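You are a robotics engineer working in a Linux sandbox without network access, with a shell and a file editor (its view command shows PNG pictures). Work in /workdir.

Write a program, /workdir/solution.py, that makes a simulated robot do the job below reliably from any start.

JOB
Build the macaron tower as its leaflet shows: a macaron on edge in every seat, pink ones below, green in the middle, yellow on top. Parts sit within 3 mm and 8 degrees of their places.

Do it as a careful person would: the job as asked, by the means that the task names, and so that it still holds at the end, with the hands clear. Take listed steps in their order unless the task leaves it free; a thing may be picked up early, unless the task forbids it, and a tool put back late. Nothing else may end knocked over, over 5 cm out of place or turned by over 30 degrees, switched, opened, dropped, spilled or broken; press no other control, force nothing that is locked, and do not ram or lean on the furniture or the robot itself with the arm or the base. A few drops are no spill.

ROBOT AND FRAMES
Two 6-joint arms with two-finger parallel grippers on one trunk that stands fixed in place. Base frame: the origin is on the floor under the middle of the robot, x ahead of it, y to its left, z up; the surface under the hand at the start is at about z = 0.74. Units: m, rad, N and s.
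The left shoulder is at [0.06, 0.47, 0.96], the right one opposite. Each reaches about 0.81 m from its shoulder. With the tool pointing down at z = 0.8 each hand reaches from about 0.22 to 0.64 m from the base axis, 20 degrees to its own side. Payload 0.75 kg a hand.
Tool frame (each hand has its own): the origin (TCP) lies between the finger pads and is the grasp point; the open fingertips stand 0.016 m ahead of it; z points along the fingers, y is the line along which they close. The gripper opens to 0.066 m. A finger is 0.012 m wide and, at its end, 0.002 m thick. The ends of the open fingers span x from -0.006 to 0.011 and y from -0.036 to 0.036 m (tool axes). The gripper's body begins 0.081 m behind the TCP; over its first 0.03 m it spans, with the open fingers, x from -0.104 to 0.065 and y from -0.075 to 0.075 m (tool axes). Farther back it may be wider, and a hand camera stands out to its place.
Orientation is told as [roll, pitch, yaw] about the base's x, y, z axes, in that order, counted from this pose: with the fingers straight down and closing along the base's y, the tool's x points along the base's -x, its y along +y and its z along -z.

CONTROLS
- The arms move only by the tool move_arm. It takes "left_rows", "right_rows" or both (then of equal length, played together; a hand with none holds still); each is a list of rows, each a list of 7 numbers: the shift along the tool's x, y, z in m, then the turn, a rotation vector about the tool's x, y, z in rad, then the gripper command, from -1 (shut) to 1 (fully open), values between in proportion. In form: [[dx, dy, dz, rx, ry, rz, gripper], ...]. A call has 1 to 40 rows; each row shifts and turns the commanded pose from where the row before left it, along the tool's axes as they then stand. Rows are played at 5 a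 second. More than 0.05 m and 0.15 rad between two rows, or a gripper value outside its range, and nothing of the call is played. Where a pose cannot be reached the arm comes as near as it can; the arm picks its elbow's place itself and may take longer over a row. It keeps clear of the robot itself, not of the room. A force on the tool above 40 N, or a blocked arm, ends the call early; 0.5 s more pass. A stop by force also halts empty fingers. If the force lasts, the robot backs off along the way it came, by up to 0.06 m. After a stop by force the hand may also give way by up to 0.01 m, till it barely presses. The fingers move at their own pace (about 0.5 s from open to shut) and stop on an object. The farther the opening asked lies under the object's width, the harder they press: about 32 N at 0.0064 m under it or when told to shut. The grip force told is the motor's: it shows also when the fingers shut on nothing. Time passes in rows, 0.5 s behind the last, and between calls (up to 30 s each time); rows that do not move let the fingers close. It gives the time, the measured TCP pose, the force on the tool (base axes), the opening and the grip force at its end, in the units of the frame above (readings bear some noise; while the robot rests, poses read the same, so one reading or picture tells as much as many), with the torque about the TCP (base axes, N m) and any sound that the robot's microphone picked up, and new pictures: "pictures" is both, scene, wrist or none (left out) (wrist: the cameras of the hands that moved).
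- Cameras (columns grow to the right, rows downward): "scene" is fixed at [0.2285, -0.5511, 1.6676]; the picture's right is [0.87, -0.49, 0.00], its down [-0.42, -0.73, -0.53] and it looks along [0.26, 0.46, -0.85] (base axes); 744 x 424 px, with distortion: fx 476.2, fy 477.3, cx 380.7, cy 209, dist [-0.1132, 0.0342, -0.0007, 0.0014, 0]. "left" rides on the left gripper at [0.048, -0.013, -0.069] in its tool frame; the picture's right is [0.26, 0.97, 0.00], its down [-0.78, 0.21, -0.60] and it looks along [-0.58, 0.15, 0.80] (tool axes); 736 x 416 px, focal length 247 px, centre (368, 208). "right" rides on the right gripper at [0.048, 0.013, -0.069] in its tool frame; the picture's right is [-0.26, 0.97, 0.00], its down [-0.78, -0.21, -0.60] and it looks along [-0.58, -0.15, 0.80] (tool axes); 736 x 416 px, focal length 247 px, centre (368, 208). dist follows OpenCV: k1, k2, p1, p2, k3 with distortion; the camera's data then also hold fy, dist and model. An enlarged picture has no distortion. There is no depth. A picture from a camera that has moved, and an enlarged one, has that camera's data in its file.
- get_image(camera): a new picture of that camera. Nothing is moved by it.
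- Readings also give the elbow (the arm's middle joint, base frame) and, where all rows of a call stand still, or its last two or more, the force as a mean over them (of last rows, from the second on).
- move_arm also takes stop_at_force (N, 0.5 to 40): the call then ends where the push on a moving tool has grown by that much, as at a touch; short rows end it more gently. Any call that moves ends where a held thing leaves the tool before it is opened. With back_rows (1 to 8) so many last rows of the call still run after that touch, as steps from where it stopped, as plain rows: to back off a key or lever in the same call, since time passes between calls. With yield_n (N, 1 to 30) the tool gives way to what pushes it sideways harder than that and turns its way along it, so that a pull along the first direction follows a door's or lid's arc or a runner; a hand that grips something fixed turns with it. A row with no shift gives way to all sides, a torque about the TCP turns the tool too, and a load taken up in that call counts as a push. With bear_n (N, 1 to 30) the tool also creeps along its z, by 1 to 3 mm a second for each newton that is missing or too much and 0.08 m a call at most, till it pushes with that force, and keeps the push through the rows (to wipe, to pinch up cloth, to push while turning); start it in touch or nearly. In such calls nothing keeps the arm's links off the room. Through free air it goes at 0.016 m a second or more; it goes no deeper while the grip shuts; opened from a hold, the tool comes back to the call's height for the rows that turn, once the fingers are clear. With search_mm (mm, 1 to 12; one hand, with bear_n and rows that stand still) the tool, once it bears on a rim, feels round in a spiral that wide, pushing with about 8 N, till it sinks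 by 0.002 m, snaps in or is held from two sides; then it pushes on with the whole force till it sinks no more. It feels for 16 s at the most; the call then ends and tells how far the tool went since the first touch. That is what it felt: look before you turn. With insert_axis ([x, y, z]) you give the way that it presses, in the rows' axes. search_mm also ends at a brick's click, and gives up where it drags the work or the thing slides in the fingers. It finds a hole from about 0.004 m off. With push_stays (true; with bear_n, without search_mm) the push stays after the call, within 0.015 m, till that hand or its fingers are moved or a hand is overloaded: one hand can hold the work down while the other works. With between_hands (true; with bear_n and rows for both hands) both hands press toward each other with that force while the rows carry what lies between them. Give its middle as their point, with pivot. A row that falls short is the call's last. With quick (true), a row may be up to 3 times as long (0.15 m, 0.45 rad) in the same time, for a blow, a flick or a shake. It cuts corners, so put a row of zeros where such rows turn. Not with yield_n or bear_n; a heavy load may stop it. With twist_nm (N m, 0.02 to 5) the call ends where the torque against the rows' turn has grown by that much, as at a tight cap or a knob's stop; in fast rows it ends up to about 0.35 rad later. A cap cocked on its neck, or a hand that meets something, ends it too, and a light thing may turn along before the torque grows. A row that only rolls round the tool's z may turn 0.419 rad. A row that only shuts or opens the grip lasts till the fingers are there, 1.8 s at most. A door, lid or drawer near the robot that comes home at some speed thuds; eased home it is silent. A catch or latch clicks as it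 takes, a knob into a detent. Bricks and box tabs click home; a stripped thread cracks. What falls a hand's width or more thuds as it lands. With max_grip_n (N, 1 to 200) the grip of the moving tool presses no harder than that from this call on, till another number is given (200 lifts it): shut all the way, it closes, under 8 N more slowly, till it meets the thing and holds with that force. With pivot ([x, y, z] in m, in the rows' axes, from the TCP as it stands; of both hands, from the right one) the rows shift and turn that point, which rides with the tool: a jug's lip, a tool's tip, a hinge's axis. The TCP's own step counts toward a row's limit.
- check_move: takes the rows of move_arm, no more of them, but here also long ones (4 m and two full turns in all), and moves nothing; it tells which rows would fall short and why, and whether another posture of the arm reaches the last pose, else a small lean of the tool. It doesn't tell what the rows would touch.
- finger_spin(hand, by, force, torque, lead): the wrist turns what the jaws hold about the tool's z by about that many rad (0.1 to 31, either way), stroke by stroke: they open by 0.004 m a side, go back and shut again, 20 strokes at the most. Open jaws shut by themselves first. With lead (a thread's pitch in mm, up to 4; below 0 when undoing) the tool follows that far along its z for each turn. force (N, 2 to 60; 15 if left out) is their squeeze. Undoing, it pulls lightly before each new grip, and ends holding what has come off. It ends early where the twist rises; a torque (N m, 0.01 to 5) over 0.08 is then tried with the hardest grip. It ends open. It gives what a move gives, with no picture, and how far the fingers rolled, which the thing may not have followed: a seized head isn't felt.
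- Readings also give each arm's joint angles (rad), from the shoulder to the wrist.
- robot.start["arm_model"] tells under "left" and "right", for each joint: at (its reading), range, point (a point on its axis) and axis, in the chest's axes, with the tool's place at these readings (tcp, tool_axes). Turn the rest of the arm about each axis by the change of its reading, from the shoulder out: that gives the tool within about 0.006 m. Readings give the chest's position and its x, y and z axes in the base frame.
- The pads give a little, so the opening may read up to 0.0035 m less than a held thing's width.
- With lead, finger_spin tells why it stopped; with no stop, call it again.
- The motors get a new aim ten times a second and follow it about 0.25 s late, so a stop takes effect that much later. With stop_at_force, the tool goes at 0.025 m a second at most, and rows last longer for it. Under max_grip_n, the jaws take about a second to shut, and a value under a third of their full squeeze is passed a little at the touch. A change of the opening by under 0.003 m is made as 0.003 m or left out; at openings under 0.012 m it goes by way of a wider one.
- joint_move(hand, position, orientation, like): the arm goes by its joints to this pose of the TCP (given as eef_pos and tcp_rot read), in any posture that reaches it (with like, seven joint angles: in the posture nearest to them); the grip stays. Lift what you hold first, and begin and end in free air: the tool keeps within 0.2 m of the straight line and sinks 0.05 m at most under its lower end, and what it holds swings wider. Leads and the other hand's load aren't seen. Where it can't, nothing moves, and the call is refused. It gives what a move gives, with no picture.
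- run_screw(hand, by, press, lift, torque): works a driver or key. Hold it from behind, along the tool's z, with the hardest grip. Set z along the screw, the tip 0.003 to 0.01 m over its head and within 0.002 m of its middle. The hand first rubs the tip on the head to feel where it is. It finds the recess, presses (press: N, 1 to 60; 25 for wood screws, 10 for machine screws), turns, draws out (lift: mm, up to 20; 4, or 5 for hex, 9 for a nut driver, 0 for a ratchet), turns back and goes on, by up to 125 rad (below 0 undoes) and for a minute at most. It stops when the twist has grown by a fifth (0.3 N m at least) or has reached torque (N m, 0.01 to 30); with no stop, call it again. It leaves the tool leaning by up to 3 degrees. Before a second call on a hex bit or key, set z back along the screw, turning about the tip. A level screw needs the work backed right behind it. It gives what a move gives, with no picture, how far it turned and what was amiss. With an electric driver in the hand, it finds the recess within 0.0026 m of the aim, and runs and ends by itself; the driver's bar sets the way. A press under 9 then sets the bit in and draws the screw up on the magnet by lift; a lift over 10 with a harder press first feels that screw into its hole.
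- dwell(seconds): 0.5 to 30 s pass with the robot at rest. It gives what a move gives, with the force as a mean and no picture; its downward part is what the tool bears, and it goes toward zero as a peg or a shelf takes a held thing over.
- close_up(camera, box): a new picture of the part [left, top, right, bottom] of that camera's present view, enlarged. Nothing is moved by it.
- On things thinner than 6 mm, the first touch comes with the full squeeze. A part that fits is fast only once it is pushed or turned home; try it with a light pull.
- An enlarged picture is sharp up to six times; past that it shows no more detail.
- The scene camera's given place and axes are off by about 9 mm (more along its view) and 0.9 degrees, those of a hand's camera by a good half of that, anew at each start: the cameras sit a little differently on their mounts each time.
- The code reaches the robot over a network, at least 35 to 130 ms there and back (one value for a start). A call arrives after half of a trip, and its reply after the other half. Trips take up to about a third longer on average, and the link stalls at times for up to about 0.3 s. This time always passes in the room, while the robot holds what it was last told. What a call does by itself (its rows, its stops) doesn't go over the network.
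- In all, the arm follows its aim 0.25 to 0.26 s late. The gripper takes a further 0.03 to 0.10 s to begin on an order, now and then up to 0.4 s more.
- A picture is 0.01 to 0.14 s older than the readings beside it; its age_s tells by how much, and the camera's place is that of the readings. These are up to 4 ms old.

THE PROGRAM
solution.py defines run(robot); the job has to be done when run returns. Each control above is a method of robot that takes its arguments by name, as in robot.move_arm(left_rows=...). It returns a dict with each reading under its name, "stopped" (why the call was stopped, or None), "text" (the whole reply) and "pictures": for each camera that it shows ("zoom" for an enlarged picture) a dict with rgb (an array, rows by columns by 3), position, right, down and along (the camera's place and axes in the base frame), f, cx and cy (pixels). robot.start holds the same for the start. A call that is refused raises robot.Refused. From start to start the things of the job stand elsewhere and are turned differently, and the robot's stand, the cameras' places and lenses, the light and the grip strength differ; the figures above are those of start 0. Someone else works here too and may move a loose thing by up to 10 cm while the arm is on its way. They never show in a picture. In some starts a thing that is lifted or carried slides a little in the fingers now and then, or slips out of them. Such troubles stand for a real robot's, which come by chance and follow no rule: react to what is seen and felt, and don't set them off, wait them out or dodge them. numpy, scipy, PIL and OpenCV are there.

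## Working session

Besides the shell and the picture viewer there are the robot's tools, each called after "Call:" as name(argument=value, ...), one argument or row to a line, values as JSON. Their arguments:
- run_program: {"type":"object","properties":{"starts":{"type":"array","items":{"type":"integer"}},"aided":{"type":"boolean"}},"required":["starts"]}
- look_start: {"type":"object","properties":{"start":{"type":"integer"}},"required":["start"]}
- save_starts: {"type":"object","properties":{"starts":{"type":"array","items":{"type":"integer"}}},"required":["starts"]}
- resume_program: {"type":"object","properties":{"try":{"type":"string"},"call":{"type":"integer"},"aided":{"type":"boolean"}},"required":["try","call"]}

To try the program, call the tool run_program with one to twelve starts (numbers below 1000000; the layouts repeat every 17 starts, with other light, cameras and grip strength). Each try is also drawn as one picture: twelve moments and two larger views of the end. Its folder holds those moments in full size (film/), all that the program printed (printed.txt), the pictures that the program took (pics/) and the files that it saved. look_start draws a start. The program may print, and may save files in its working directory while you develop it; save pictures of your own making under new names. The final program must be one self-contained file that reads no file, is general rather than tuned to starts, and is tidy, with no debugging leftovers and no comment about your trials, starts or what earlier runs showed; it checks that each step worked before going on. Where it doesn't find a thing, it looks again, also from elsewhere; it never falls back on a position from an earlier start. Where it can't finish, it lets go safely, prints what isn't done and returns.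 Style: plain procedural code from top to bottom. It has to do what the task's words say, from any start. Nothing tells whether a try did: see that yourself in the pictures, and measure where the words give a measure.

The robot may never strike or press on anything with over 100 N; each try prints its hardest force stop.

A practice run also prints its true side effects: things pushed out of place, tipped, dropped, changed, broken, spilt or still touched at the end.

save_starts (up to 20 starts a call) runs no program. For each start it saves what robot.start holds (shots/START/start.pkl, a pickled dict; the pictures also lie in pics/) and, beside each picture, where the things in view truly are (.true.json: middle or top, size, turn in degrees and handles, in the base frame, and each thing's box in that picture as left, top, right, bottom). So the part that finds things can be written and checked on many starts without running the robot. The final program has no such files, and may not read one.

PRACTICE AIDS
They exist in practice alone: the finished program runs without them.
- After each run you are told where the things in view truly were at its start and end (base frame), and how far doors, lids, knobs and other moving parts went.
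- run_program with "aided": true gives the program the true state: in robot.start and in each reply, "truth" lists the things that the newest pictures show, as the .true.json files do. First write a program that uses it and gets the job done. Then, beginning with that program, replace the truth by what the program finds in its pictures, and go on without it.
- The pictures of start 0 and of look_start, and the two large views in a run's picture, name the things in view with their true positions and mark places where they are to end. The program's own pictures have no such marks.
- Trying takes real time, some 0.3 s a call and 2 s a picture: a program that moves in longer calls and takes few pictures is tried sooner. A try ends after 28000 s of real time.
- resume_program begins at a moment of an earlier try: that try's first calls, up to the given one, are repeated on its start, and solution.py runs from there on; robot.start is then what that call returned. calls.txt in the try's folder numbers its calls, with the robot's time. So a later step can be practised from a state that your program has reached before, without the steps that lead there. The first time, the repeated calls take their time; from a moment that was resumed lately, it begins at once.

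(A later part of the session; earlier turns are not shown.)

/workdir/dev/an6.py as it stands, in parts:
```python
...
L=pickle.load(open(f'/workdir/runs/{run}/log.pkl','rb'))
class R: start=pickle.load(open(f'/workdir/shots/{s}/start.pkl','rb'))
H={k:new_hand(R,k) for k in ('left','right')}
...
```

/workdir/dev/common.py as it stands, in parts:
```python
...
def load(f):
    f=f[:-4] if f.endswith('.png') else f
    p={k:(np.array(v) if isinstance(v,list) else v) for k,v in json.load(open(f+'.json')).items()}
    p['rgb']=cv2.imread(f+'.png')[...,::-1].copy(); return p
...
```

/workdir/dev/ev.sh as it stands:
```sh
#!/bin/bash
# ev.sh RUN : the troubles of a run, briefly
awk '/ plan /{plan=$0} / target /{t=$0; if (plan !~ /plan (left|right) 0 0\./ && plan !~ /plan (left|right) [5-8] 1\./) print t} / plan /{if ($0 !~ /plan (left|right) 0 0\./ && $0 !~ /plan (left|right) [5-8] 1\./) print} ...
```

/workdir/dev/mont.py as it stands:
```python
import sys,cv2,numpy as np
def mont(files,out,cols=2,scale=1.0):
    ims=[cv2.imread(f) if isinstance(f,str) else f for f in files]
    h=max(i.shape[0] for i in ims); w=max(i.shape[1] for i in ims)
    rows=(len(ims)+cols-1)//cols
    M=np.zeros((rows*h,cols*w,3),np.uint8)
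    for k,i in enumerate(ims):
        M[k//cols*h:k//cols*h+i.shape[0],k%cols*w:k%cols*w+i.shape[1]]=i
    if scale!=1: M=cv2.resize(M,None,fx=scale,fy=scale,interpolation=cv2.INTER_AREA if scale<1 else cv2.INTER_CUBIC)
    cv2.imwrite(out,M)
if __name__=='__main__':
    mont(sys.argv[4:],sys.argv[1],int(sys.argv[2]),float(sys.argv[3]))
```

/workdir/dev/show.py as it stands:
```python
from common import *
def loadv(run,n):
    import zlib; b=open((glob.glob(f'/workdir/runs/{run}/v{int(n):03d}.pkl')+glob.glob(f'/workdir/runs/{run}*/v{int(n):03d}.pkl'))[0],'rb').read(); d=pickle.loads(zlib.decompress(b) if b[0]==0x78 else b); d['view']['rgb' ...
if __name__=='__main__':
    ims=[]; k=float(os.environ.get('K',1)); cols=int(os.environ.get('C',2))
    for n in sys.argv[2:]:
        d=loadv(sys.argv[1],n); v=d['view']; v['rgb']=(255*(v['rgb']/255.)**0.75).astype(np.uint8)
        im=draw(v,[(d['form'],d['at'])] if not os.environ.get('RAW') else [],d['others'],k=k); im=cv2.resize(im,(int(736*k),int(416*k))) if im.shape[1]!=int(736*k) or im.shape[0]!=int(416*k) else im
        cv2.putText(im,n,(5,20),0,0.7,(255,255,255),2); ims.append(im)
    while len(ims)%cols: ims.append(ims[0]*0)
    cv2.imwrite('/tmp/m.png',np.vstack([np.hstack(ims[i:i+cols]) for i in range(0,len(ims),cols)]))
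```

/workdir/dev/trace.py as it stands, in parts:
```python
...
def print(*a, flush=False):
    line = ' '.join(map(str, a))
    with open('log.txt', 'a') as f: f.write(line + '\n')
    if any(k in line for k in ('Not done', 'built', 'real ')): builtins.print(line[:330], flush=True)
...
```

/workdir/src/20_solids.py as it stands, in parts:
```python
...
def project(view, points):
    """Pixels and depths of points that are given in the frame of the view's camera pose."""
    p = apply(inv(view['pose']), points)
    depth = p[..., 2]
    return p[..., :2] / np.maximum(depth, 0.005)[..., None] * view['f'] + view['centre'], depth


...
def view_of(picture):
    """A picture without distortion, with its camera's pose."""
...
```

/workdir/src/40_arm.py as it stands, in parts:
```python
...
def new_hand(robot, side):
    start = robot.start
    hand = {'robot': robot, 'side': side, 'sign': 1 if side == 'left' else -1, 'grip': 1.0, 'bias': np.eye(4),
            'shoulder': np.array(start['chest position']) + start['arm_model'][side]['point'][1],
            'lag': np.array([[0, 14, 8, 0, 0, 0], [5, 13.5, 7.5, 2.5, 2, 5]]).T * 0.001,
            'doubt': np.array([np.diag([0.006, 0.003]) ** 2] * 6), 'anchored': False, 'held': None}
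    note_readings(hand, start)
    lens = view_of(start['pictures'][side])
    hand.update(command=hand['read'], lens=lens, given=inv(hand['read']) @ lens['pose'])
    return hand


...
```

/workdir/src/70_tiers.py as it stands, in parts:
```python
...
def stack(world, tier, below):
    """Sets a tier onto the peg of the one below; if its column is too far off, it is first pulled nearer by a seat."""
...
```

```bash
cd /workdir && sed -n '/^ 782/,/^ 912/p' runs/032_start48/log.txt | cut -c1-150 | head -90; python3 - <<'E'
import pickle,glob,zlib
for n in (256,258,262):
    t=pickle.loads(zlib.decompress(open(f'/workdir/runs/032_start48/v{n}.pkl','rb').read()))['truth']
    print(n,[(x['name'],x.get('centre') or x.get('top'),x.get('size')) for x in t if x['name']!='macaron'])
E
```

```text
 782 1353s !!! None ['heard: thud'] 
 782 1353s DROP 5 27 [ 0.495 -0.071  1.021] 
 783 1357s PUT FAILED 0 [494.5 -70.3 1020.9 | -121.1 112.1 18.1] 
 783 1357s ===== yellow 1 0 2 
 783 1357s LOST [ 0.495 -0.061  0.992] 
   true tower base [0.344, 0.075, 0.78] -108.0 0
   true middle tier [0.343, 0.074, 0.842] 132.0 0
   true top tier [0.343, 0.075, 0.903] 12.0 0
   TRUE macarons 15 ['b 0.7/80', 'b 0.8/80', 'b 0.8/80', 'b 0.9/80', 'b 1.0/80', 'b 1.3/80', 'b 1.5/80', 'b 1.5/80', 'b 1.6/80', 'm 0.8/80', 'm 0.9/80
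 789 1362s look base [14.3 18.0 7.7 | 1.6 -1.4 -0.4] 0.7688 v253
 789 1362s look rack [3.2 4.0 0.8 | -0.0 0.2 1.5] 0.9271 v254
 789 1362s patches v255
 790 1362s STRAY? [ 0.529 -0.258  0.749] [ 0. -0.  1.] [ 0.03  -0.003] 0.7838 0.7838 v256
 790 1362s ===== yellow 1 1 2 
 790 1362s plan right 3 2.746 
 793 1380s look rack [22.0 -3.6 7.4 | 0.7 -0.8 -1.4] 0.8529 v257
 794 1380s stray [-0.6 -4.5 -4.5 | -0.0 -0.0 0.0] 0.6407 v258
 794 1380s miss [-13.1 6.5 -302.9 | -1.4 1.2 0.8] 
 797 1386s stray [-9.2 1.1 6.0 | -0.0 -0.0 -0.0] 0.7238 v259
 797 1386s miss [-18.9 -16.1 -9.9 | 1.1 -0.2 -1.6] 
 803 1395s lined [-12.2 -3.5 -2.9 | 0.5 -0.4 -1.1] 
 805 1395s stray [0.4 -1.9 1.3 | 0.0 -0.0 -0.0] 0.6819 v260
 805 1395s miss [-14.4 -3.3 -3.2 | 0.5 -0.4 -1.1] 
 811 1404s lined [14.1 9.9 9.1 | -1.5 0.6 1.1] 
 813 1404s stray [-9.2 0.5 6.0 | -0.0 0.0 -0.0] 0.5015 v261
 813 1404s miss [11.4 -0.3 12.5 | -1.5 0.6 1.1] 
 819 1413s lined [8.7 3.5 -0.8 | -0.2 -0.0 1.0] 
 821 1413s stray [-7.1 -0.2 2.0 | -0.0 0.0 -0.0] 0.5282 v262
 821 1413s miss [8.1 -3.8 -0.4 | -0.2 -0.0 1.0] 
 827 1421s lined [4.7 0.2 -0.3 | 0.1 0.1 0.4] 
 829 1421s stray [-2.4 -0.5 -0.0 | -0.0 0.0 -0.0] 0.5912 v263
 829 1421s miss [4.7 -2.2 -0.9 | 0.1 0.1 0.4] 
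 835 1429s lined [3.8 1.5 4.3 | -0.6 -0.2 0.6] 
 837 1429s stray [-0.1 0.0 0.0 | -0.0 0.0 -0.0] 0.5728 v264
 837 1429s miss [3.8 1.4 4.4 | -0.6 -0.2 0.6] 
 839 1433s BLOCKED [-12.0 -5.3 -5.4 | 0.3 -1.1 0.7] 
 842 1435s stray [1.6 0.4 0.1 | -0.0 -0.0 -0.0] 0.5932 v265
 842 1435s miss [-1.4 4.4 -3.8 | -0.3 0.1 0.0] 
 848 1443s lined [5.8 1.9 2.5 | -0.5 0.0 0.8] 
 850 1443s stray [-0.4 -0.0 -0.3 | -0.0 0.0 -0.0] 0.5724 v266
 850 1443s miss [6.1 1.5 2.3 | -0.5 0.0 0.8] 
 856 1451s lined [4.0 0.4 0.9 | -0.0 -0.1 0.4] 
 858 1451s stray [-0.0 -0.3 -0.2 | -0.0 -0.0 -0.0] 0.5696 v267
 858 1451s miss [4.0 0.4 0.5 | -0.0 -0.1 0.4] 
 860 1455s BLOCKED [-5.7 -3.6 -0.7 | 0.3 -0.4 -0.1] 
 861 1457s TAKE FAILED 
 861 1457s ===== yellow 1 1 3 
 861 1457s plan right 10 3.627 
 864 1475s look rack [-3.4 3.4 -10.3 | -12.1 0.3 1.0] 0.8766 v268
 865 1475s stray [6.0 8.2 -8.5 | -0.0 0.0 0.0] 0.7403 v269
 865 1475s miss [0.6 -8.4 -259.1 | 0.5 0.4 -0.4] 
 866      MOVED footed tree half [0.553, -0.443, 0.779] -90.0 -> [0.507, -0.353, 0.779] -90.0 10
 867 1481s look rack [-7.0 14.5 -7.7 | 10.9 3.4 1.2] 0.8324 v270
 868 1481s stray [-6.5 -2.0 6.0 | 0.0 -0.0 -0.0] 0.8683 v271
 868 1481s miss [6.4 6.9 -2.0 | 0.0 -0.2 0.1] 
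 874 1489s lined [-1.5 -1.4 1.5 | 0.5 0.2 0.2] 
 875 1489s look rack [12.8 13.8 -13.8 | 4.7 -0.4 -0.4] 0.7953 v272
 876 1489s stray [0.5 0.2 0.5 | -0.0 0.0 0.0] 0.8673 v273
 876 1489s miss [-1.1 -1.7 2.0 | 0.5 0.2 0.2] 
 878 1493s lined [-0.8 -0.0 0.3 | 0.1 0.1 -0.0] 
 879 1493s look rack [-17.5 6.2 0.9 | 7.2 -0.5 -0.4] 0.863 v274
 880 1493s stray [18.8 17.8 1.1 | 0.0 -0.0 0.0] 0.8645 v275
 880 1493s miss [2.5 1.3 1.1 | 2.3 -6.7 0.8] 
 882 1498s lined [0.0 0.2 -0.0 | 0.1 0.1 -0.0] 
 884 1498s stray [0.4 -0.4 3.5 | -0.0 -0.0 0.0] 0.8559 v276
 884 1498s miss [3.1 1.1 1.4 | 0.1 0.1 -0.0] 
 888      MOVED footed tree half [0.508, -0.353, 0.779] -90.0 -> [0.511, -0.353, 0.779] -90.0 1
 890 1506s lined [-0.1 -0.7 0.7 | 0.1 -0.2 -0.2] 
 892 1506s stray [0.0 -0.8 -0.1 | 0.0 -0.0 0.0] 0.8435 v277
 892 1506s miss [0.2 -0.7 0.1 | 0.1 -0.2 -0.2] 
 894 1510s BLOCKED [2.6 2.4 -3.6 | -0.5 0.3 -0.2] 
 897 1512s stray [0.5 0.5 0.7 | 0.0 -0.0 -0.0] 0.871 v278
 897 1512s miss [4.2 -2.2 -4.4 | -0.1 0.1 -0.2] 
 903 1520s lined [-1.2 -0.1 -0.5 | -0.1 -0.0 0.1] 
 905 1520s stray [-0.2 -0.5 -0.7 | -0.0 0.0 0.0] 0.8354 v279
 905 1520s miss [-1.5 -0.2 -1.3 | -0.1 -0.0 0.1] 
 907 1524s BLOCKED [1.9 2.6 -3.5 | -0.4 0.3 -0.1] 
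 910 1526s stray [0.0 0.5 0.4 | 0.0 -0.0 0.0] 0.8562 v280
 910 1526s TAKE FAILED 
 910 1526s ===== yellow 1 1 4 
 910 1526s plan right 9 2.733 
 912      MOVED footed tree half [0.512, -0.353, 0.779] -90.0 -> [0.548, -0.445, 0.779] -90.0 10
256 [('tower base', [0.344, 0.075, 0.78], [0.214, 0.214, 0.08]), ('middle tier', [0.343, 0.074, 0.842], [0.156, 0.156, 0.068]), ('top tier', [0.343, 0.075, 0.903], [0.114, 0.114, 0.078])]
258 [('tower base', [0.344, 0.075, 0.78], [0.214, 0.214, 0.08]), ('middle tier', [0.343, 0.074, 0.842], [0.156, 0.156, 0.068]), ('top tier', [0.343, 0.075, 0.903], [0.114, 0.114, 0.078])]
262 [('tower base', [0.344, 0.075, 0.78], [0.214, 0.214, 0.08]), ('middle tier', [0.343, 0.074, 0.842], [0.156, 0.156, 0.068]), ('top tier', [0.343, 0.075, 0.903], [0.114, 0.114, 0.078])]
```

View /workdir/runs/032_start48/film.png

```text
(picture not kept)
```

```bash
cd /workdir && cat dev/common.py; python3 - <<'E'
import json,glob,collections
for s in range(17):
    seen={}
    for f in glob.glob(f'/workdir/shots/{s}/**/*.true.json',recursive=True):
        d=json.load(open(f))
        items=d if isinstance(d,list) else d.get('things') or d.get('truth') or list(d.values())[0]
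        for t in items:
            if t['name']!='macaron': seen[(t['name'],tuple(t.get('centre') or t.get('top')))]=t
    print(s)
    for k,t in sorted(seen.items(), key=lambda kv:-kv[0][1][1]): print('    ',k,t.get('size'),t.get('yaw'))
E
```

```text
import json,pickle,glob,sys,os,time
sys.path.insert(0,'/workdir/dev')
from mont import mont
def _load_src(upto=99):
    return ''.join(open(f).read() for f in sorted(glob.glob('/workdir/src/*.py')) if int(os.path.basename(f)[:2])<=upto)
def trace(*a,**k): pass
exec(compile(_load_src(),'src','exec'),globals())
np.set_printoptions(precision=3,suppress=True,linewidth=170)
def load(f):
    f=f[:-4] if f.endswith('.png') else f
    p={k:(np.array(v) if isinstance(v,list) else v) for k,v in json.load(open(f+'.json')).items()}
    p['rgb']=cv2.imread(f+'.png')[...,::-1].copy(); return p
def draw(view,things,others=(),k=1.0,img=None,col=(0,0,255)):
    im=cv2.resize(view['rgb'][...,::-1],None,fx=k,fy=k,interpolation=cv2.INTER_CUBIC) if img is None else img
    for i,(form,T) in enumerate(things):
        p=outline(view,form,T,[*others,*things[:i],*things[i+1:]])[:,:3]
        for u in (project(view,apply(T,p))[0]+0.5)*k-0.5: cv2.circle(im,(int(round(u[0])),int(round(u[1]))),1 if k>1.6 else 0,col,-1)
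    return im
def six(T): return np.r_[T[:3,3]*1e3,turn_of(T)/DEG]
0
     ('middle tier', (0.73, 0.193, 0.774)) [0.156, 0.156, 0.068] -57.0
     ('tower base', (0.624, -0.096, 0.78)) [0.214, 0.214, 0.08] 93.0
     ('top tier', (0.683, -0.309, 0.779)) [0.114, 0.114, 0.078] -111.0
1
     ('middle tier', (0.718, 0.164, 0.774)) [0.156, 0.156, 0.068] -72.0
     ('tower base', (0.379, -0.075, 0.78)) [0.214, 0.214, 0.08] 71.0
     ('top tier', (0.673, -0.334, 0.779)) [0.114, 0.114, 0.078] -107.0
2
     ('middle tier', (0.694, 0.295, 0.774)) [0.156, 0.156, 0.068] 144.0
     ('tower base', (0.364, -0.013, 0.78)) [0.214, 0.214, 0.08] -103.0
     ('top tier', (0.637, -0.168, 0.779)) [0.114, 0.114, 0.078] -116.0
3
     ('middle tier', (0.744, 0.269, 0.774)) [0.156, 0.156, 0.068] -1.0
     ('tower base', (0.512, -0.006, 0.78)) [0.214, 0.214, 0.08] -116.0
     ('top tier', (0.647, -0.24, 0.779)) [0.114, 0.114, 0.078] -102.0
4
     ('middle tier', (0.739, 0.259, 0.774)) [0.156, 0.156, 0.068] 90.0
     ('tower base', (0.535, 0.028, 0.78)) [0.214, 0.214, 0.08] 102.0
     ('top tier', (0.616, -0.228, 0.779)) [0.114, 0.114, 0.078] -131.0
5
     ('middle tier', (0.758, 0.362, 0.774)) [0.156, 0.156, 0.068] -45.0
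     ('tower base', (0.422, 0.065, 0.78)) [0.214, 0.214, 0.08] 63.0
     ('top tier', (0.661, -0.202, 0.779)) [0.114, 0.114, 0.078] 88.0
6
     ('middle tier', (0.775, 0.236, 0.774)) [0.156, 0.156, 0.068] -98.0
     ('tower base', (0.556, -0.035, 0.78)) [0.214, 0.214, 0.08] 112.0
     ('top tier', (0.684, -0.322, 0.779)) [0.114, 0.114, 0.078] 69.0
7
     ('middle tier', (0.699, 0.169, 0.774)) [0.156, 0.156, 0.068] -66.0
     ('tower base', (0.414, -0.11, 0.78)) [0.214, 0.214, 0.08] 168.0
     ('top tier', (0.68, -0.373, 0.779)) [0.114, 0.114, 0.078] 78.0
8
     ('middle tier', (0.707, 0.233, 0.774)) [0.156, 0.156, 0.068] -84.0
     ('tower base', (0.371, -0.058, 0.78)) [0.214, 0.214, 0.08] -94.0
     ('top tier', (0.613, -0.268, 0.779)) [0.114, 0.114, 0.078] -127.0
9
     ('middle tier', (0.758, 0.41, 0.774)) [0.156, 0.156, 0.068] -95.0
     ('tower base', (0.606, 0.098, 0.78)) [0.214, 0.214, 0.08] 168.0
     ('top tier', (0.663, -0.217, 0.779)) [0.114, 0.114, 0.078] -7.0
10
     ('middle tier', (0.794, 0.4, 0.774)) [0.156, 0.156, 0.068] 94.0
     ('tower base', (0.477, 0.12, 0.78)) [0.214, 0.214, 0.08] 102.0
     ('top tier', (0.653, -0.143, 0.779)) [0.114, 0.114, 0.078] -88.0
11
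     ('middle tier', (0.746, 0.31, 0.774)) [0.156, 0.156, 0.068] -175.0
     ('tower base', (0.505, 0.0, 0.78)) [0.214, 0.214, 0.08] 168.0
     ('top tier', (0.691, -0.218, 0.779)) [0.114, 0.114, 0.078] -93.0
12
     ('middle tier', (0.689, 0.325, 0.774)) [0.156, 0.156, 0.068] 126.0
     ('tower base', (0.42, 0.065, 0.78)) [0.214, 0.214, 0.08] 20.0
     ('top tier', (0.618, -0.205, 0.779)) [0.114, 0.114, 0.078] -117.0
13
     ('middle tier', (0.695, 0.317, 0.774)) [0.156, 0.156, 0.068] -88.0
     ('tower base', (0.569, 0.046, 0.78)) [0.214, 0.214, 0.08] 4.0
     ('top tier', (0.678, -0.155, 0.779)) [0.114, 0.114, 0.078] -93.0
14
     ('middle tier', (0.727, 0.387, 0.774)) [0.156, 0.156, 0.068] 101.0
     ('tower base', (0.513, 0.128, 0.78)) [0.214, 0.214, 0.08] -105.0
     ('top tier', (0.613, -0.158, 0.779)) [0.114, 0.114, 0.078] 1.0
15
     ('middle tier', (0.625, 0.284, 0.774)) [0.156, 0.156, 0.068] 35.0
     ('tower base', (0.498, 0.001, 0.78)) [0.214, 0.214, 0.08] -79.0
     ('top tier', (0.637, -0.263, 0.779)) [0.114, 0.114, 0.078] 15.0
16
     ('middle tier', (0.687, 0.359, 0.774)) [0.156, 0.156, 0.068] 126.0
     ('tower base', (0.57, 0.062, 0.78)) [0.214, 0.214, 0.08] -16.0
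     ('top tier', (0.624, -0.223, 0.779)) [0.114, 0.114, 0.078] -109.0
```

```bash
cd /workdir/dev && cat > t_kit.py <<'E'
"""kit pieces seen in the truths, against the right rack"""
from common import *
import zlib,re
for d in sorted(glob.glob('/workdir/runs/03[012]_start*')):
    s=int(d.split('start')[1]); seen={}
    for f in sorted(glob.glob(d+'/v*.pkl'))[::3]:
        for t in pickle.loads(zlib.decompress(open(f,'rb').read()))['truth'] or []:
            if t['name'] in ('macaron','tower base','middle tier','top tier'): continue
            c=t.get('centre') or t.get('top')
            seen.setdefault((t['name'],round(c[0],2),round(c[1],2)),t)
    print(s,s%17,[(k[0],t.get('centre') or t.get('top'),t.get('size'),t.get('yaw')) for k,t in seen.items() if k[2]<-0.1][:14],flush=True)
E
timeout 560 python3 t_kit.py | cut -c1-1100 | head -12
```

```text
25 8 []
26 9 []
27 10 []
28 11 []
29 12 []
30 13 []
31 14 []
32 15 []
33 16 []
34 0 []
35 1 []
36 2 []
```

```bash
cd /workdir/dev && K=1 RAW=1 python3 show.py 032_start48 255 257 260 264 270 277
```

```text
(no output)
```

View /tmp/m.png

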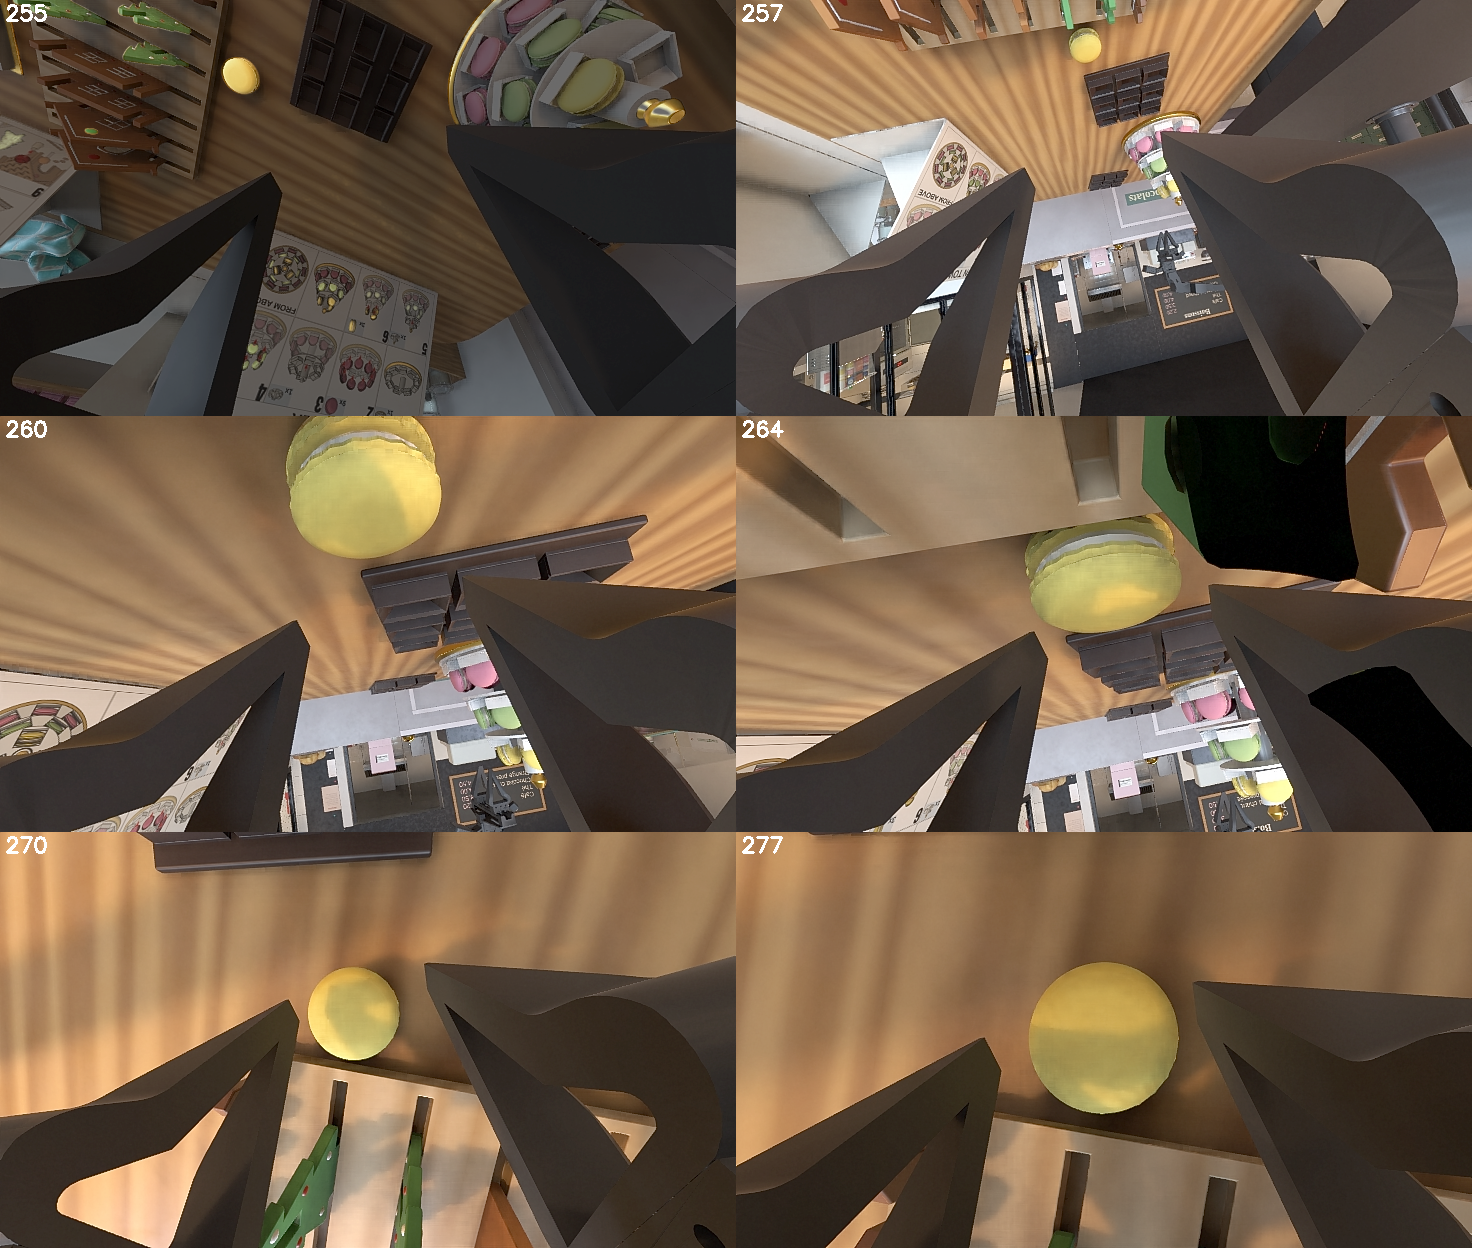

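```bash
cd /workdir/dev && cat > t_top.py <<'E'
"""top views of the table from the scene camera"""
from common import *
ims=[]
for s in map(int,sys.argv[1:]):
    st=pickle.load(open(f'/workdir/shots/{s}/start.pkl','rb')); v=view_of(st['pictures']['scene'])
    k=330; ys=0.75-np.arange(int(1.6*k))/k; xs=1.05-np.arange(int(0.95*k))/k
    P=np.stack([*np.meshgrid(xs,ys,indexing='ij'),np.full((len(xs),len(ys)),0.74)],-1)
    px=project(v,P.reshape(-1,3))[0].reshape(len(xs),len(ys),2).astype(np.float32)
    im=cv2.remap((255*(v['rgb'][...,::-1]/255.)**0.8).astype(np.uint8),px,None,cv2.INTER_CUBIC)
    for y in np.arange(-0.8,0.71,0.1):
        for x in np.arange(0.2,1.01,0.1): cv2.circle(im,(int((0.75-y)*k),int((1.05-x)*k)),2 if abs(y)<0.01 or abs(x-0.5)<0.01 else 1,(255,255,0),-1)
    cv2.putText(im,'%d cam %.2f %.2f'%(s,*v['pose'][:2,3]),(5,20),0,0.6,(0,255,255),2); ims.append(im)
while len(ims)%3: ims.append(ims[0]*0)
cv2.imwrite('/tmp/m.png',np.vstack([np.hstack(ims[i:i+3]) for i in range(0,len(ims),3)]))
E
python3 t_top.py 0 1 2 3 4 5 6 7 8; cp /tmp/m.png /tmp/m1.png; python3 t_top.py 9 10 11 12 13 14 15 16
```

```text
(no output)
```

View /tmp/m1.png

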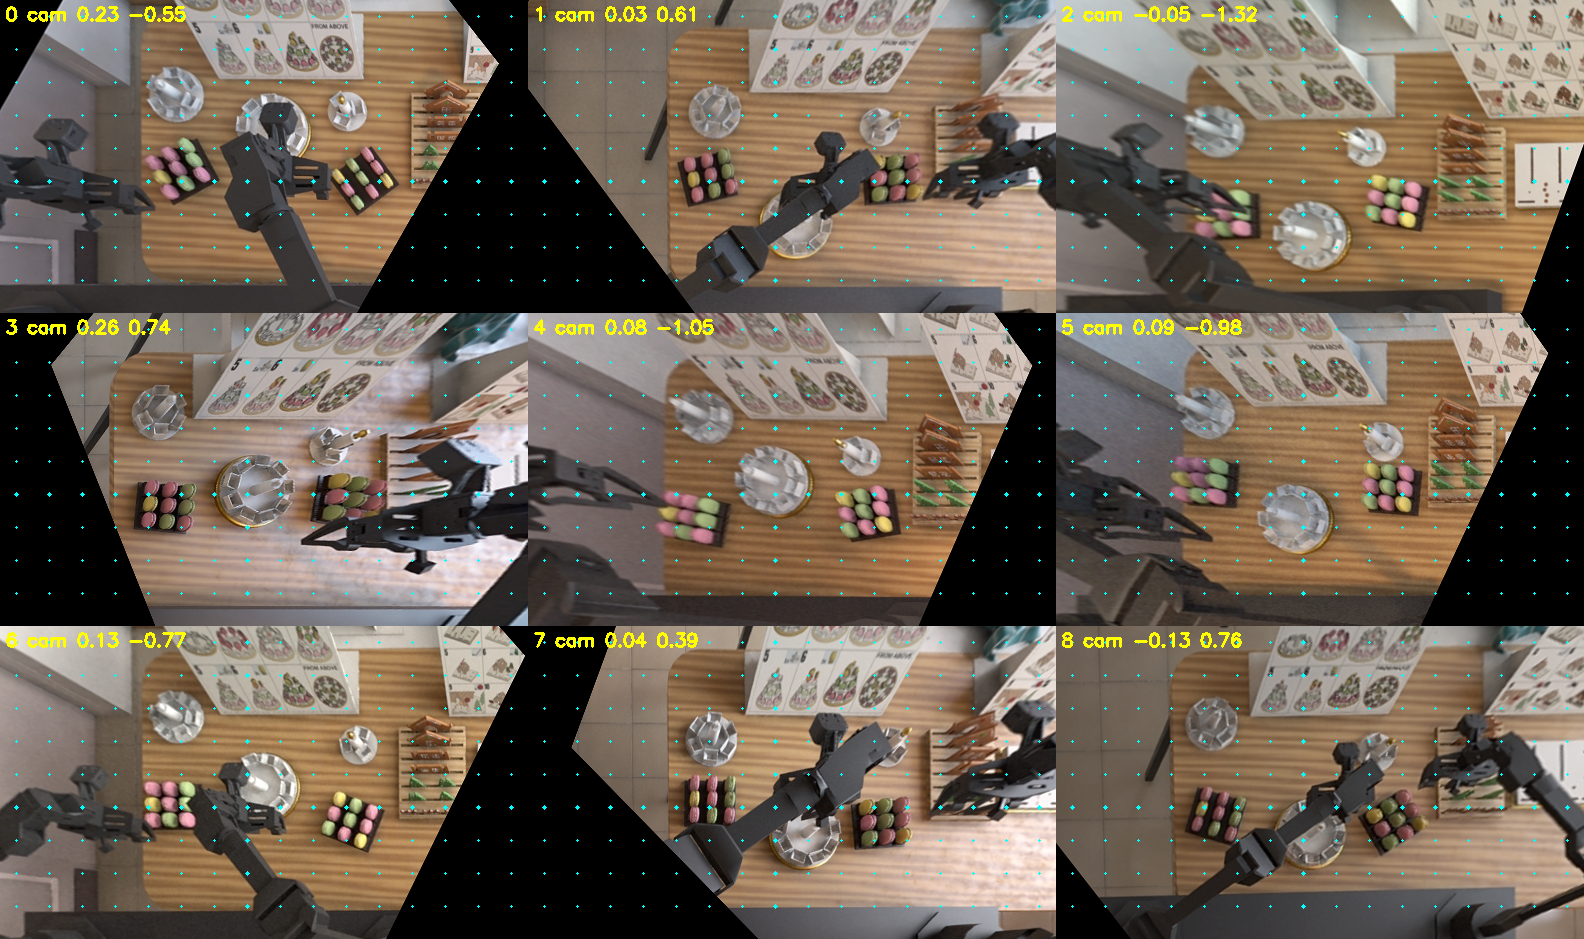

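View /tmp/m.png

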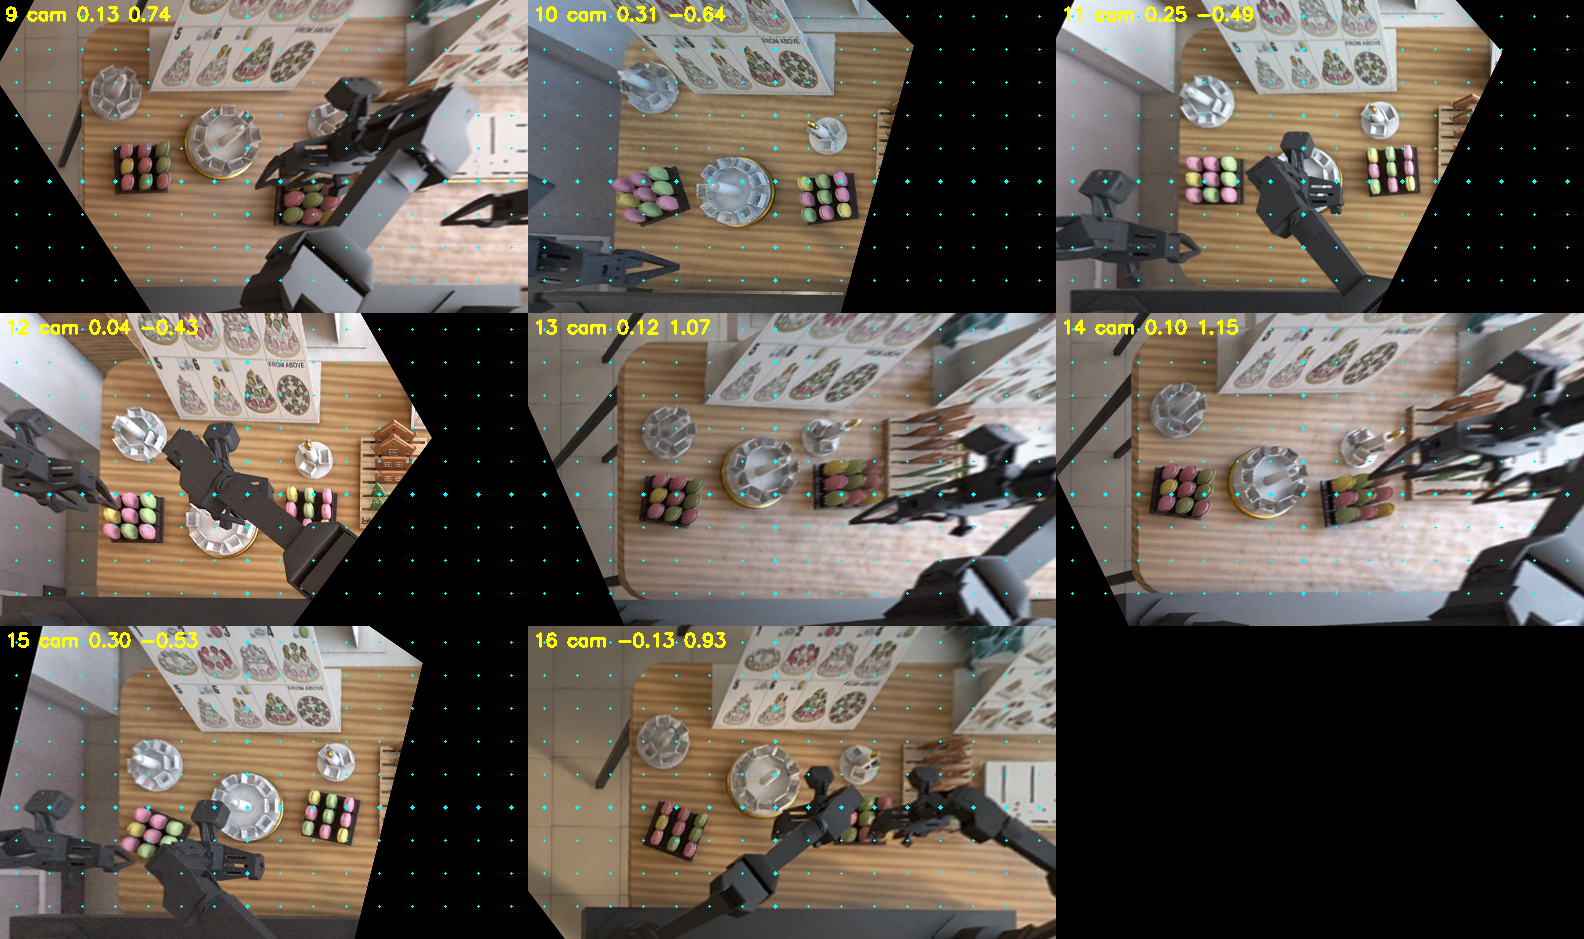

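```bash
cd /workdir && python3 - <<'E'
import pickle,glob,zlib
seen={}
for n in range(268,300):
    try: t=pickle.loads(zlib.decompress(open(f'/workdir/runs/032_start48/v{n}.pkl','rb').read()))['truth']
    except: continue
    for x in t:
        if x['name']!='macaron': seen.setdefault((x['name'],round(x['centre'][0],1),round(x['centre'][1],1)),x)
for x in seen.values(): print(x['name'],x['centre'],x['size'],x['yaw'],x.get('foot_top_z'))
E
for s in 45 50 51 53 46; do echo == $s; dev/ev.sh 032_start$s | cut -c1-110 | tail -32; done
```

```text
tower base [0.344, 0.075, 0.78] [0.214, 0.214, 0.08] -108.0 [0.74, 0.82]
middle tier [0.343, 0.074, 0.842] [0.156, 0.156, 0.068] 132.0 [0.808, 0.876]
top tier [0.343, 0.075, 0.903] [0.114, 0.114, 0.078] 12.0 [0.864, 0.942]
side wall [0.594, -0.398, 0.775] [0.108, 0.007, 0.06] -90.0 [0.745, 0.805]
footed tree half [0.553, -0.443, 0.779] [0.052, 0.006, 0.067] -90.0 [0.745, 0.812]
footed tree half [0.507, -0.353, 0.779] [0.052, 0.006, 0.067] -90.0 [0.745, 0.812]
chocolate fence [0.47, -0.333, 0.764] [0.05, 0.006, 0.038] -90.0 [0.745, 0.783]
pointed tree half [0.512, -0.443, 0.782] [0.052, 0.006, 0.074] -90.0 [0.745, 0.819]
pointed tree half [0.552, -0.353, 0.778] [0.052, 0.006, 0.074] -90.0 [0.74, 0.815]
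footed tree half [0.548, -0.455, 0.778] [0.052, 0.006, 0.067] -90.0 [0.745, 0.811]
== 45
 289  531s STRAY? [0.299 0.272 0.752] [-0. -0.  1.] [0.03  0.001] 0.7726 0.7726 v090
 289  531s plan left 3 4.287 
 305  570s target rack 7 2.911 
 526  936s DROP 1 29 [0.46  0.273 0.911] 
 534  943s STRAY? [0.48  0.284 0.771] [-0.  0.  1.] [0.001 0.02 ] 0.8144 0.8144 v172
 534  943s plan left 3 2.172 
 552  985s target middle tier 0 0.8263 
 605 1086s TAKE FAILED 
 608 1092s plan left 0 1.39 
 623 1118s target middle tier 1 0.5605 
 725 1286s DROP 13 21 [ 0.445 -0.052  0.95 ] 
         ?? [0.515, -0.099, 0.761] -132.0 tilt 90
 733 1294s STRAY? [ 0.52  -0.098  0.755] [-0.74   0.673 -0.007] [ 0.03  -0.005] 0.6684 0.2334 v238
 804 1423s !!! stopped in row 1 (right hand): the held thing left the tool; the commanded pose is now the meas
 805 1424s TIER FAILED 0.0211 [689.9 -206.0 832.0 | -49.2 137.4 15.3] 
 916 1624s DROP 10 35 [0.488 0.254 1.01 ] 
 935 1662s STRAY? [0.411 0.073 0.758] [-0.606 -0.729  0.319] [-0.006 -0.003] 0.6568 0 v308
 935 1662s plan left 6 3.417 
 939 1680s TAKE FAILED 
 990 1833s STRAY? [ 0.585 -0.231  0.765] [-0.066  0.993 -0.102] [-0.001  0.004] 0.8186 0 v359
1023 1900s TAKE FAILED 
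1029 1919s TAKE FAILED 
         ?? [1.293, 0.653, 0.011] 154.0 tilt 0
1086 2049s STRAY? [0.413 0.072 0.764] [-0.605 -0.726  0.327] [-0.006  0.003] 0.566 0 v429
1086 2049s plan left 7 2.437 
1090 2065s TAKE FAILED 
1107 2107s STRAY? [0.413 0.073 0.754] [-0.607 -0.732  0.308] [-0.006 -0.007] 0.6091 0 v447
1107 2107s plan left 0 inf 
1157 2260s STRAY? [ 0.382 -0.09   0.75 ] [-0.316  0.757  0.572] [-0.006 -0.01 ] 0.6637 0 v495
1157 2260s plan left 0 inf 
         ?? [1.293, 0.653, 0.011] 154.0 tilt 0
         ?? [1.293, 0.653, 0.011] 154.0 tilt 0
== 50
 483  886s TAKE FAILED 
 534  984s DROP 11 16 [0.375 0.036 0.943] 
         ?? [0.829, 1.274, 0.022] 131.0 tilt 93
 556 1040s STRAY? [ 0.406 -0.083  0.762] [-0.461  0.884  0.077] [-0.006  0.001] 0.5717 0.04331 v189
 560 1064s TAKE FAILED 
         ?? [0.81, 1.286, 0.011] -169.0 tilt 180
 572 1089s STRAY? [ 0.405 -0.082  0.751] [-0.436  0.898  0.057] [-0.006 -0.01 ] 0.4509 0.01964 v203
         ?? [0.81, 1.286, 0.011] -169.0 tilt 180
== 51
 628 1082s plan left 0 1.121 
 646 1114s target middle tier 1 0.6085 
 648 1116s DROP 1 17 [0.567 0.143 0.915] 
 656 1126s STRAY? [0.589 0.147 0.776] [-0.451  0.235  0.861] [0.002 0.019] 0.7959 0.6838 v207
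 656 1126s plan left 10 2.86 
 709 1194s BLOCKED [2.4 7.7 -7.3 | -1.0 0.1 -0.0] 
 712 1195s TAKE FAILED 
         ?? [0.605, 0.148, 0.761] 67.0 tilt 128
 719 1204s STRAY? [0.607 0.15  0.762] [0.669 0.399 0.627] [0.    0.001] 0.6582 0.3378 v220
 791 1315s !!! stopped in row 1 (right hand): the held thing left the tool; the commanded pose is now the meas
 800 1323s STRAY? [ 0.516 -0.332  0.762] [-0.655  0.756 -0.019] [-0.004  0.001] 0.7334 0.2526 v242
 818 1352s !!! stopped in row 6 (right hand): the held thing left the tool; the commanded pose is now the meas
 818 1352s PUT FAILED 0.0036 [521.3 -330.9 941.5 | 56.8 -169.6 -0.5] 
 827 1359s STRAY? [ 0.512 -0.328  0.772] [-0.107 -0.028  0.994] [0.001 0.019] 0.8899 0.7502 v250
 827 1359s plan right 9 2.317 
 843 1389s BLOCKED [15.9 0.2 -8.6 | -0.2 -0.0 0.2] 
 855 1401s BLOCKED [18.5 -0.4 -10.3 | -0.0 -0.2 -0.0] 
 858 1402s TAKE FAILED 
 858 1402s plan right 3 2.12 
 884 1442s target middle tier 4 1.008 
1009 1671s DROP 3 19 [0.483 0.215 0.977] 
1041 1747s STRAY? [ 0.507 -0.287  0.782] [ 0.132 -0.3    0.945] [0.005 0.027] 0.7705 0.5289 v333
1041 1747s plan right 4 2.834 
1045 1768s TAKE FAILED 
         ?? [0.387, 0.287, 0.011] -87.0 tilt 0
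1073 1831s STRAY? [ 0.474 -0.273  0.8  ] [ 0.379 -0.326  0.866] [-0.005  0.043] 0.6027 0 v363
1136 1932s TAKE FAILED 
1142 1948s TAKE FAILED 
         ?? [0.387, 0.287, 0.011] -87.0 tilt 0
1165 1993s !!! None ['right hand out of reach, approached as far as the arm can: row 11 (row 11: the arm is st
1184 2034s STRAY? [ 0.428 -0.079  0.75 ] [-0.853  0.388  0.348] [-0.006 -0.012] 0.5078 0.1331 v424
         ?? [0.387, 0.287, 0.011] -87.0 tilt 0
== 53
         ?? [0.493, -0.127, 0.761] -38.0 tilt 90
 559 1028s STRAY? [ 0.489 -0.133  0.76 ] [-0.686 -0.727  0.027] [ 0.03  -0.001] 0.7472 0.1828 v193
 698 1258s !!! stopped in row 9 (left hand): the held thing left the tool; the commanded pose is now the measu
         ?? [0.609, 0.096, 0.751] 61.0 tilt 180
 707 1265s STRAY? [0.612 0.098 0.749] [0. 0. 1.] [ 0.03  -0.003] 0.72 0.72 v238
 707 1265s plan left 10 2.732 
 727 1304s target middle tier 1 1.6 
 729 1310s DROP 21 37 [ 0.39  -0.019  0.948] 
         ?? [0.66, -0.026, 0.751] 57.0 tilt 0
 762 1413s STRAY? [ 0.674 -0.032  0.745] [0. 0. 1.] [ 0.03  -0.006] 0.6804 0.6804 v272
 762 1413s plan left 0 inf 
         ?? [0.66, -0.026, 0.751] 57.0 tilt 0
 777 1470s STRAY? [0.374 0.088 0.763] [ 0.05   0.993 -0.104] [-0.006  0.002] 0.5621 0 v288
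 781 1486s TAKE FAILED 
         ?? [0.66, -0.026, 0.751] 57.0 tilt 0
 812 1572s STRAY? [ 0.665 -0.025  0.75 ] [ 0. -0.  1.] [ 0.03  -0.002] 0.7032 0.7032 v322
 813 1572s STRAY? [0.42  0.069 0.751] [-0.522 -0.744  0.417] [-0.006 -0.01 ] 0.6917 0 v323
 813 1572s plan left 0 inf 
         ?? [0.66, -0.026, 0.751] 57.0 tilt 0
 826 1621s STRAY? [0.307 0.071 0.752] [ 0.532 -0.713  0.456] [-0.006 -0.009] 0.5899 0.0238 v336
 826 1621s plan left 0 inf 
         ?? [0.66, -0.026, 0.751] 57.0 tilt 0
 851 1706s STRAY? [ 0.283 -0.052  0.752] [0.867 0.325 0.378] [-0.006 -0.01 ] 0.4598 0.02594 v363
 856 1724s STRAY? [ 0.665 -0.026  0.749] [ 0. -0.  1.] [ 0.03  -0.002] 0.7263 0.7263 v368
 864 1746s STRAY? [ 0.67  -0.033  0.745] [0. 0. 1.] [ 0.03  -0.007] 0.6214 0.6214 v377
 901 1833s STRAY? [ 0.737 -0.667  0.759] [-0.566 -0.817  0.113] [ 0.03  -0.002] 0.5354 0.1829 v410
 901 1833s plan right 0 1.84 
 905 1842s TAKE FAILED 
         ?? [0.66, -0.026, 0.751] 57.0 tilt 0
 942 1904s STRAY? [ 0.672 -0.031  0.746] [0. 0. 1.] [ 0.03  -0.005] 0.623 0.623 v447
 957 1952s STRAY? [ 0.666 -0.025  0.749] [ 0. -0.  1.] [ 0.03  -0.003] 0.7339 0.7339 v465
         ?? [0.66, -0.026, 0.751] 57.0 tilt 0
== 46
 145  308s PUT FAILED 0.0228 [365.1 -85.7 891.3 | 165.0 -28.5 -2.0] 
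 702 1272s DROP 20 23 [0.343 0.01  0.948] 
 703 1274s TIER FAILED 0.0186 [343.3 10.2 945.9 | -61.9 153.8 8.2] 
```

```bash
cd /workdir && for f in runs/0{2,3}*/log.txt; do grep -n "left the tool" $f | cut -d: -f1 | while read n; do echo "== $f"; awk -v n=$n 'NR>=n-40 && NR<n && / grip | plan /{a[$3]=$0} NR==n{print a["plan"]; print a["grip"]; print substr($0,1,60)} NR>n && NR<n+25 && /FAILED|STRAY|LOST/{print substr($0,1,100); c++; if(c>2) exit}' $f; done; done | cut -c1-110
```

```text
== runs/022_start14/log.txt

 593 1139s grip 0.0412 
 596 1142s !!! stopped in row 1 (right hand): the held thing
 596 1142s LOST 0.0281 [492.6 -72.0 812.9 | 114.4 129.9 11.4] 
== runs/022_start15/log.txt

 442  821s grip 0.0226 
 445  826s !!! stopped in row 7 (left hand): the held thing 
 445  826s LOST 0 [426.1 190.4 945.8 | -27.3 -176.9 -0.6] 
== runs/022_start9/log.txt

 457  865s grip 0.0228 
 460  870s !!! stopped in row 8 (right hand): the held thing
 460  870s LOST 0 [380.8 -71.2 943.9 | -178.1 17.7 -1.4] 
== runs/023_start7/log.txt
 286  527s plan right 10 2.926 
 299  563s grip 0.0409 
 306  579s !!! stopped in row 3 (right hand): the held thing
 306  579s PUT FAILED 0.0347 [359.5 -97.2 805.4 | -101.9 94.9 44.9] 
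 306  579s LOST [ 0.359 -0.097  0.805] 
 315  589s STRAY? [ 0.476 -0.238  0.752] [ 0.027 -0.007  1.   ] -6.813e-06 0.7199 v099
== runs/024_start7/log.txt
 587 1038s plan right 1 4.023 
 599 1065s grip 0.0412 
 601 1069s !!! stopped in row 3 (right hand): the held thing
 601 1069s LOST [ 0.507 -0.148  0.769] 
 610 1077s STRAY? [ 0.508 -0.151  0.75 ] [-0.154 -0.067  0.986] -0.003283 0.8241 0 v214
== runs/025_start17/log.txt
 788 1488s plan right 0 0.8061 

 810 1534s !!! stopped in row 4 (right hand): the held thing
 810 1534s TAKE FAILED 
== runs/025_start18/log.txt

 963 1537s grip 0.0276 
 969 1554s !!! stopped in row 8 (right hand): the held thing
 969 1554s TIER FAILED 0 [670.8 -333.4 965.7 | 2.6 159.2 0.4] 
== runs/025_start21/log.txt
 481  823s plan left 0 0.8491 
 450  769s grip 0.0277 
 501  853s !!! stopped in row 4 (left hand): the held thing 
 501  853s TAKE FAILED 
 521  882s TAKE FAILED 
== runs/025_start21/log.txt
 506  860s plan left 0 0.8488 

 521  882s !!! stopped in row 4 (left hand): the held thing 
 521  882s TAKE FAILED 
 541  909s TAKE FAILED 
== runs/025_start22/log.txt
  91  192s plan left 0 0.8234 
 106  217s grip 0.0227 
 108  221s !!! stopped in row 3 (left hand): the held thing 
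 108  221s LOST [0.495 0.402 0.784] 
 117  227s STRAY? [0.518 0.354 0.802] [ 0.051  0.998 -0.033] [-0.002  0.041] 0.4725 0.1966 v031
 124  245s STRAY? [0.579 0.398 0.798] [0. 0. 1.] [-0.002  0.046] 0.3002 0.3002 v040
== runs/025_start22/log.txt
  91  192s plan left 0 0.8234 
 106  217s grip 0.0227 
 112  222s !!! stopped in row 1 (left hand): the held thing 
 117  227s STRAY? [0.518 0.354 0.802] [ 0.051  0.998 -0.033] [-0.002  0.041] 0.4725 0.1966 v031
 124  245s STRAY? [0.579 0.398 0.798] [0. 0. 1.] [-0.002  0.046] 0.3002 0.3002 v040
 125  245s STRAY? [0.581 0.357 0.804] [ 0. -0.  1.] [0.005 0.053] 0.2542 0.2542 v041
== runs/025_start23/log.txt
 305  533s plan right 0 0.7943 
 320  556s grip 0.0224 
 322  560s !!! stopped in row 3 (right hand): the held thing
 322  560s LOST [ 0.474 -0.259  0.786] 
 331  568s STRAY? [ 0.464 -0.262  0.777] [-0.307 -0.945 -0.111] [0.002 0.016] 0.6596 0.359 v105
== runs/030_start26/log.txt

  42  115s grip 0.029 
  44  129s !!! stopped in row 17 (left hand): the held thing
== runs/030_start26/log.txt

  42  115s grip 0.029 
  44  129s slid [-0.275 -0.03   0.   ] [-0.276 -0.027 -0.001
== runs/031_start34/log.txt

  41  107s grip 0.0291 
  43  121s !!! stopped in row 22 (right hand): the held thin
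== runs/031_start34/log.txt

  41  107s grip 0.0291 
  43  121s slid [-0.293  0.067  0.   ] [-0.277  0.063  0.002
== runs/032_start45/log.txt

 801 1420s grip 0.0276 
 804 1423s !!! stopped in row 1 (right hand): the held thing
 805 1424s TIER FAILED 0.0211 [689.9 -206.0 832.0 | -49.2 137.4 15.3] 
== runs/032_start49/log.txt
 889 1491s plan right 0 0.8984 
 908 1524s grip 0.0226 
 910 1527s !!! stopped in row 3 (right hand): the held thing
 910 1527s LOST [ 0.441 -0.193  0.788] 
 919 1535s STRAY? [ 0.43  -0.214  0.775] [-0. -0.  1.] [0.003 0.023] 0.7575 0.7575 v267
 926 1560s TAKE FAILED 
== runs/032_start51/log.txt
 772 1285s plan right 0 0.9051 
 788 1311s grip 0.0225 
 791 1315s !!! stopped in row 1 (right hand): the held thing
 791 1315s PUT FAILED 0 [517.5 -330.1 813.8 | 56.7 -170.1 -0.6] 
 791 1315s LOST [ 0.517 -0.33   0.784] 
 800 1323s STRAY? [ 0.516 -0.332  0.762] [-0.655  0.756 -0.019] [-0.004  0.001] 0.7334 0.2526 v242
== runs/032_start51/log.txt
 800 1323s plan right 0 0.9038 
 815 1347s grip 0.0224 
 818 1352s !!! stopped in row 6 (right hand): the held thing
 818 1352s PUT FAILED 0.0036 [521.3 -330.9 941.5 | 56.8 -169.6 -0.5] 
 818 1352s LOST [ 0.521 -0.331  0.912] 
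 827 1359s STRAY? [ 0.512 -0.328  0.772] [-0.107 -0.028  0.994] [0.001 0.019] 0.8899 0.7502 v250
== runs/032_start53/log.txt
 126  286s plan right 10 2.436 
 142  326s grip 0.0422 
 145  331s !!! stopped in row 6 (right hand): the held thing
 145  331s PUT FAILED 0.0234 [421.9 -263.5 889.0 | -38.6 -147.1 -7.3] 
 145  331s LOST [ 0.409 -0.257  0.863] 
 154  339s STRAY? [ 0.346 -0.359  0.745] [-0. -0.  1.] [ 0.011 -0.006] 0.0918 0.0918 v051
== runs/032_start53/log.txt
 680 1228s plan left 0 0.8977 
 695 1252s grip 0.0226 
 698 1258s !!! stopped in row 9 (left hand): the held thing 
 698 1258s PUT FAILED 0 [470.7 151.1 944.6 | 25.9 175.0 3.4] 
 698 1258s LOST [0.472 0.152 0.915] 
 707 1265s STRAY? [0.612 0.098 0.749] [0. 0. 1.] [ 0.03  -0.003] 0.72 0.72 v238
```

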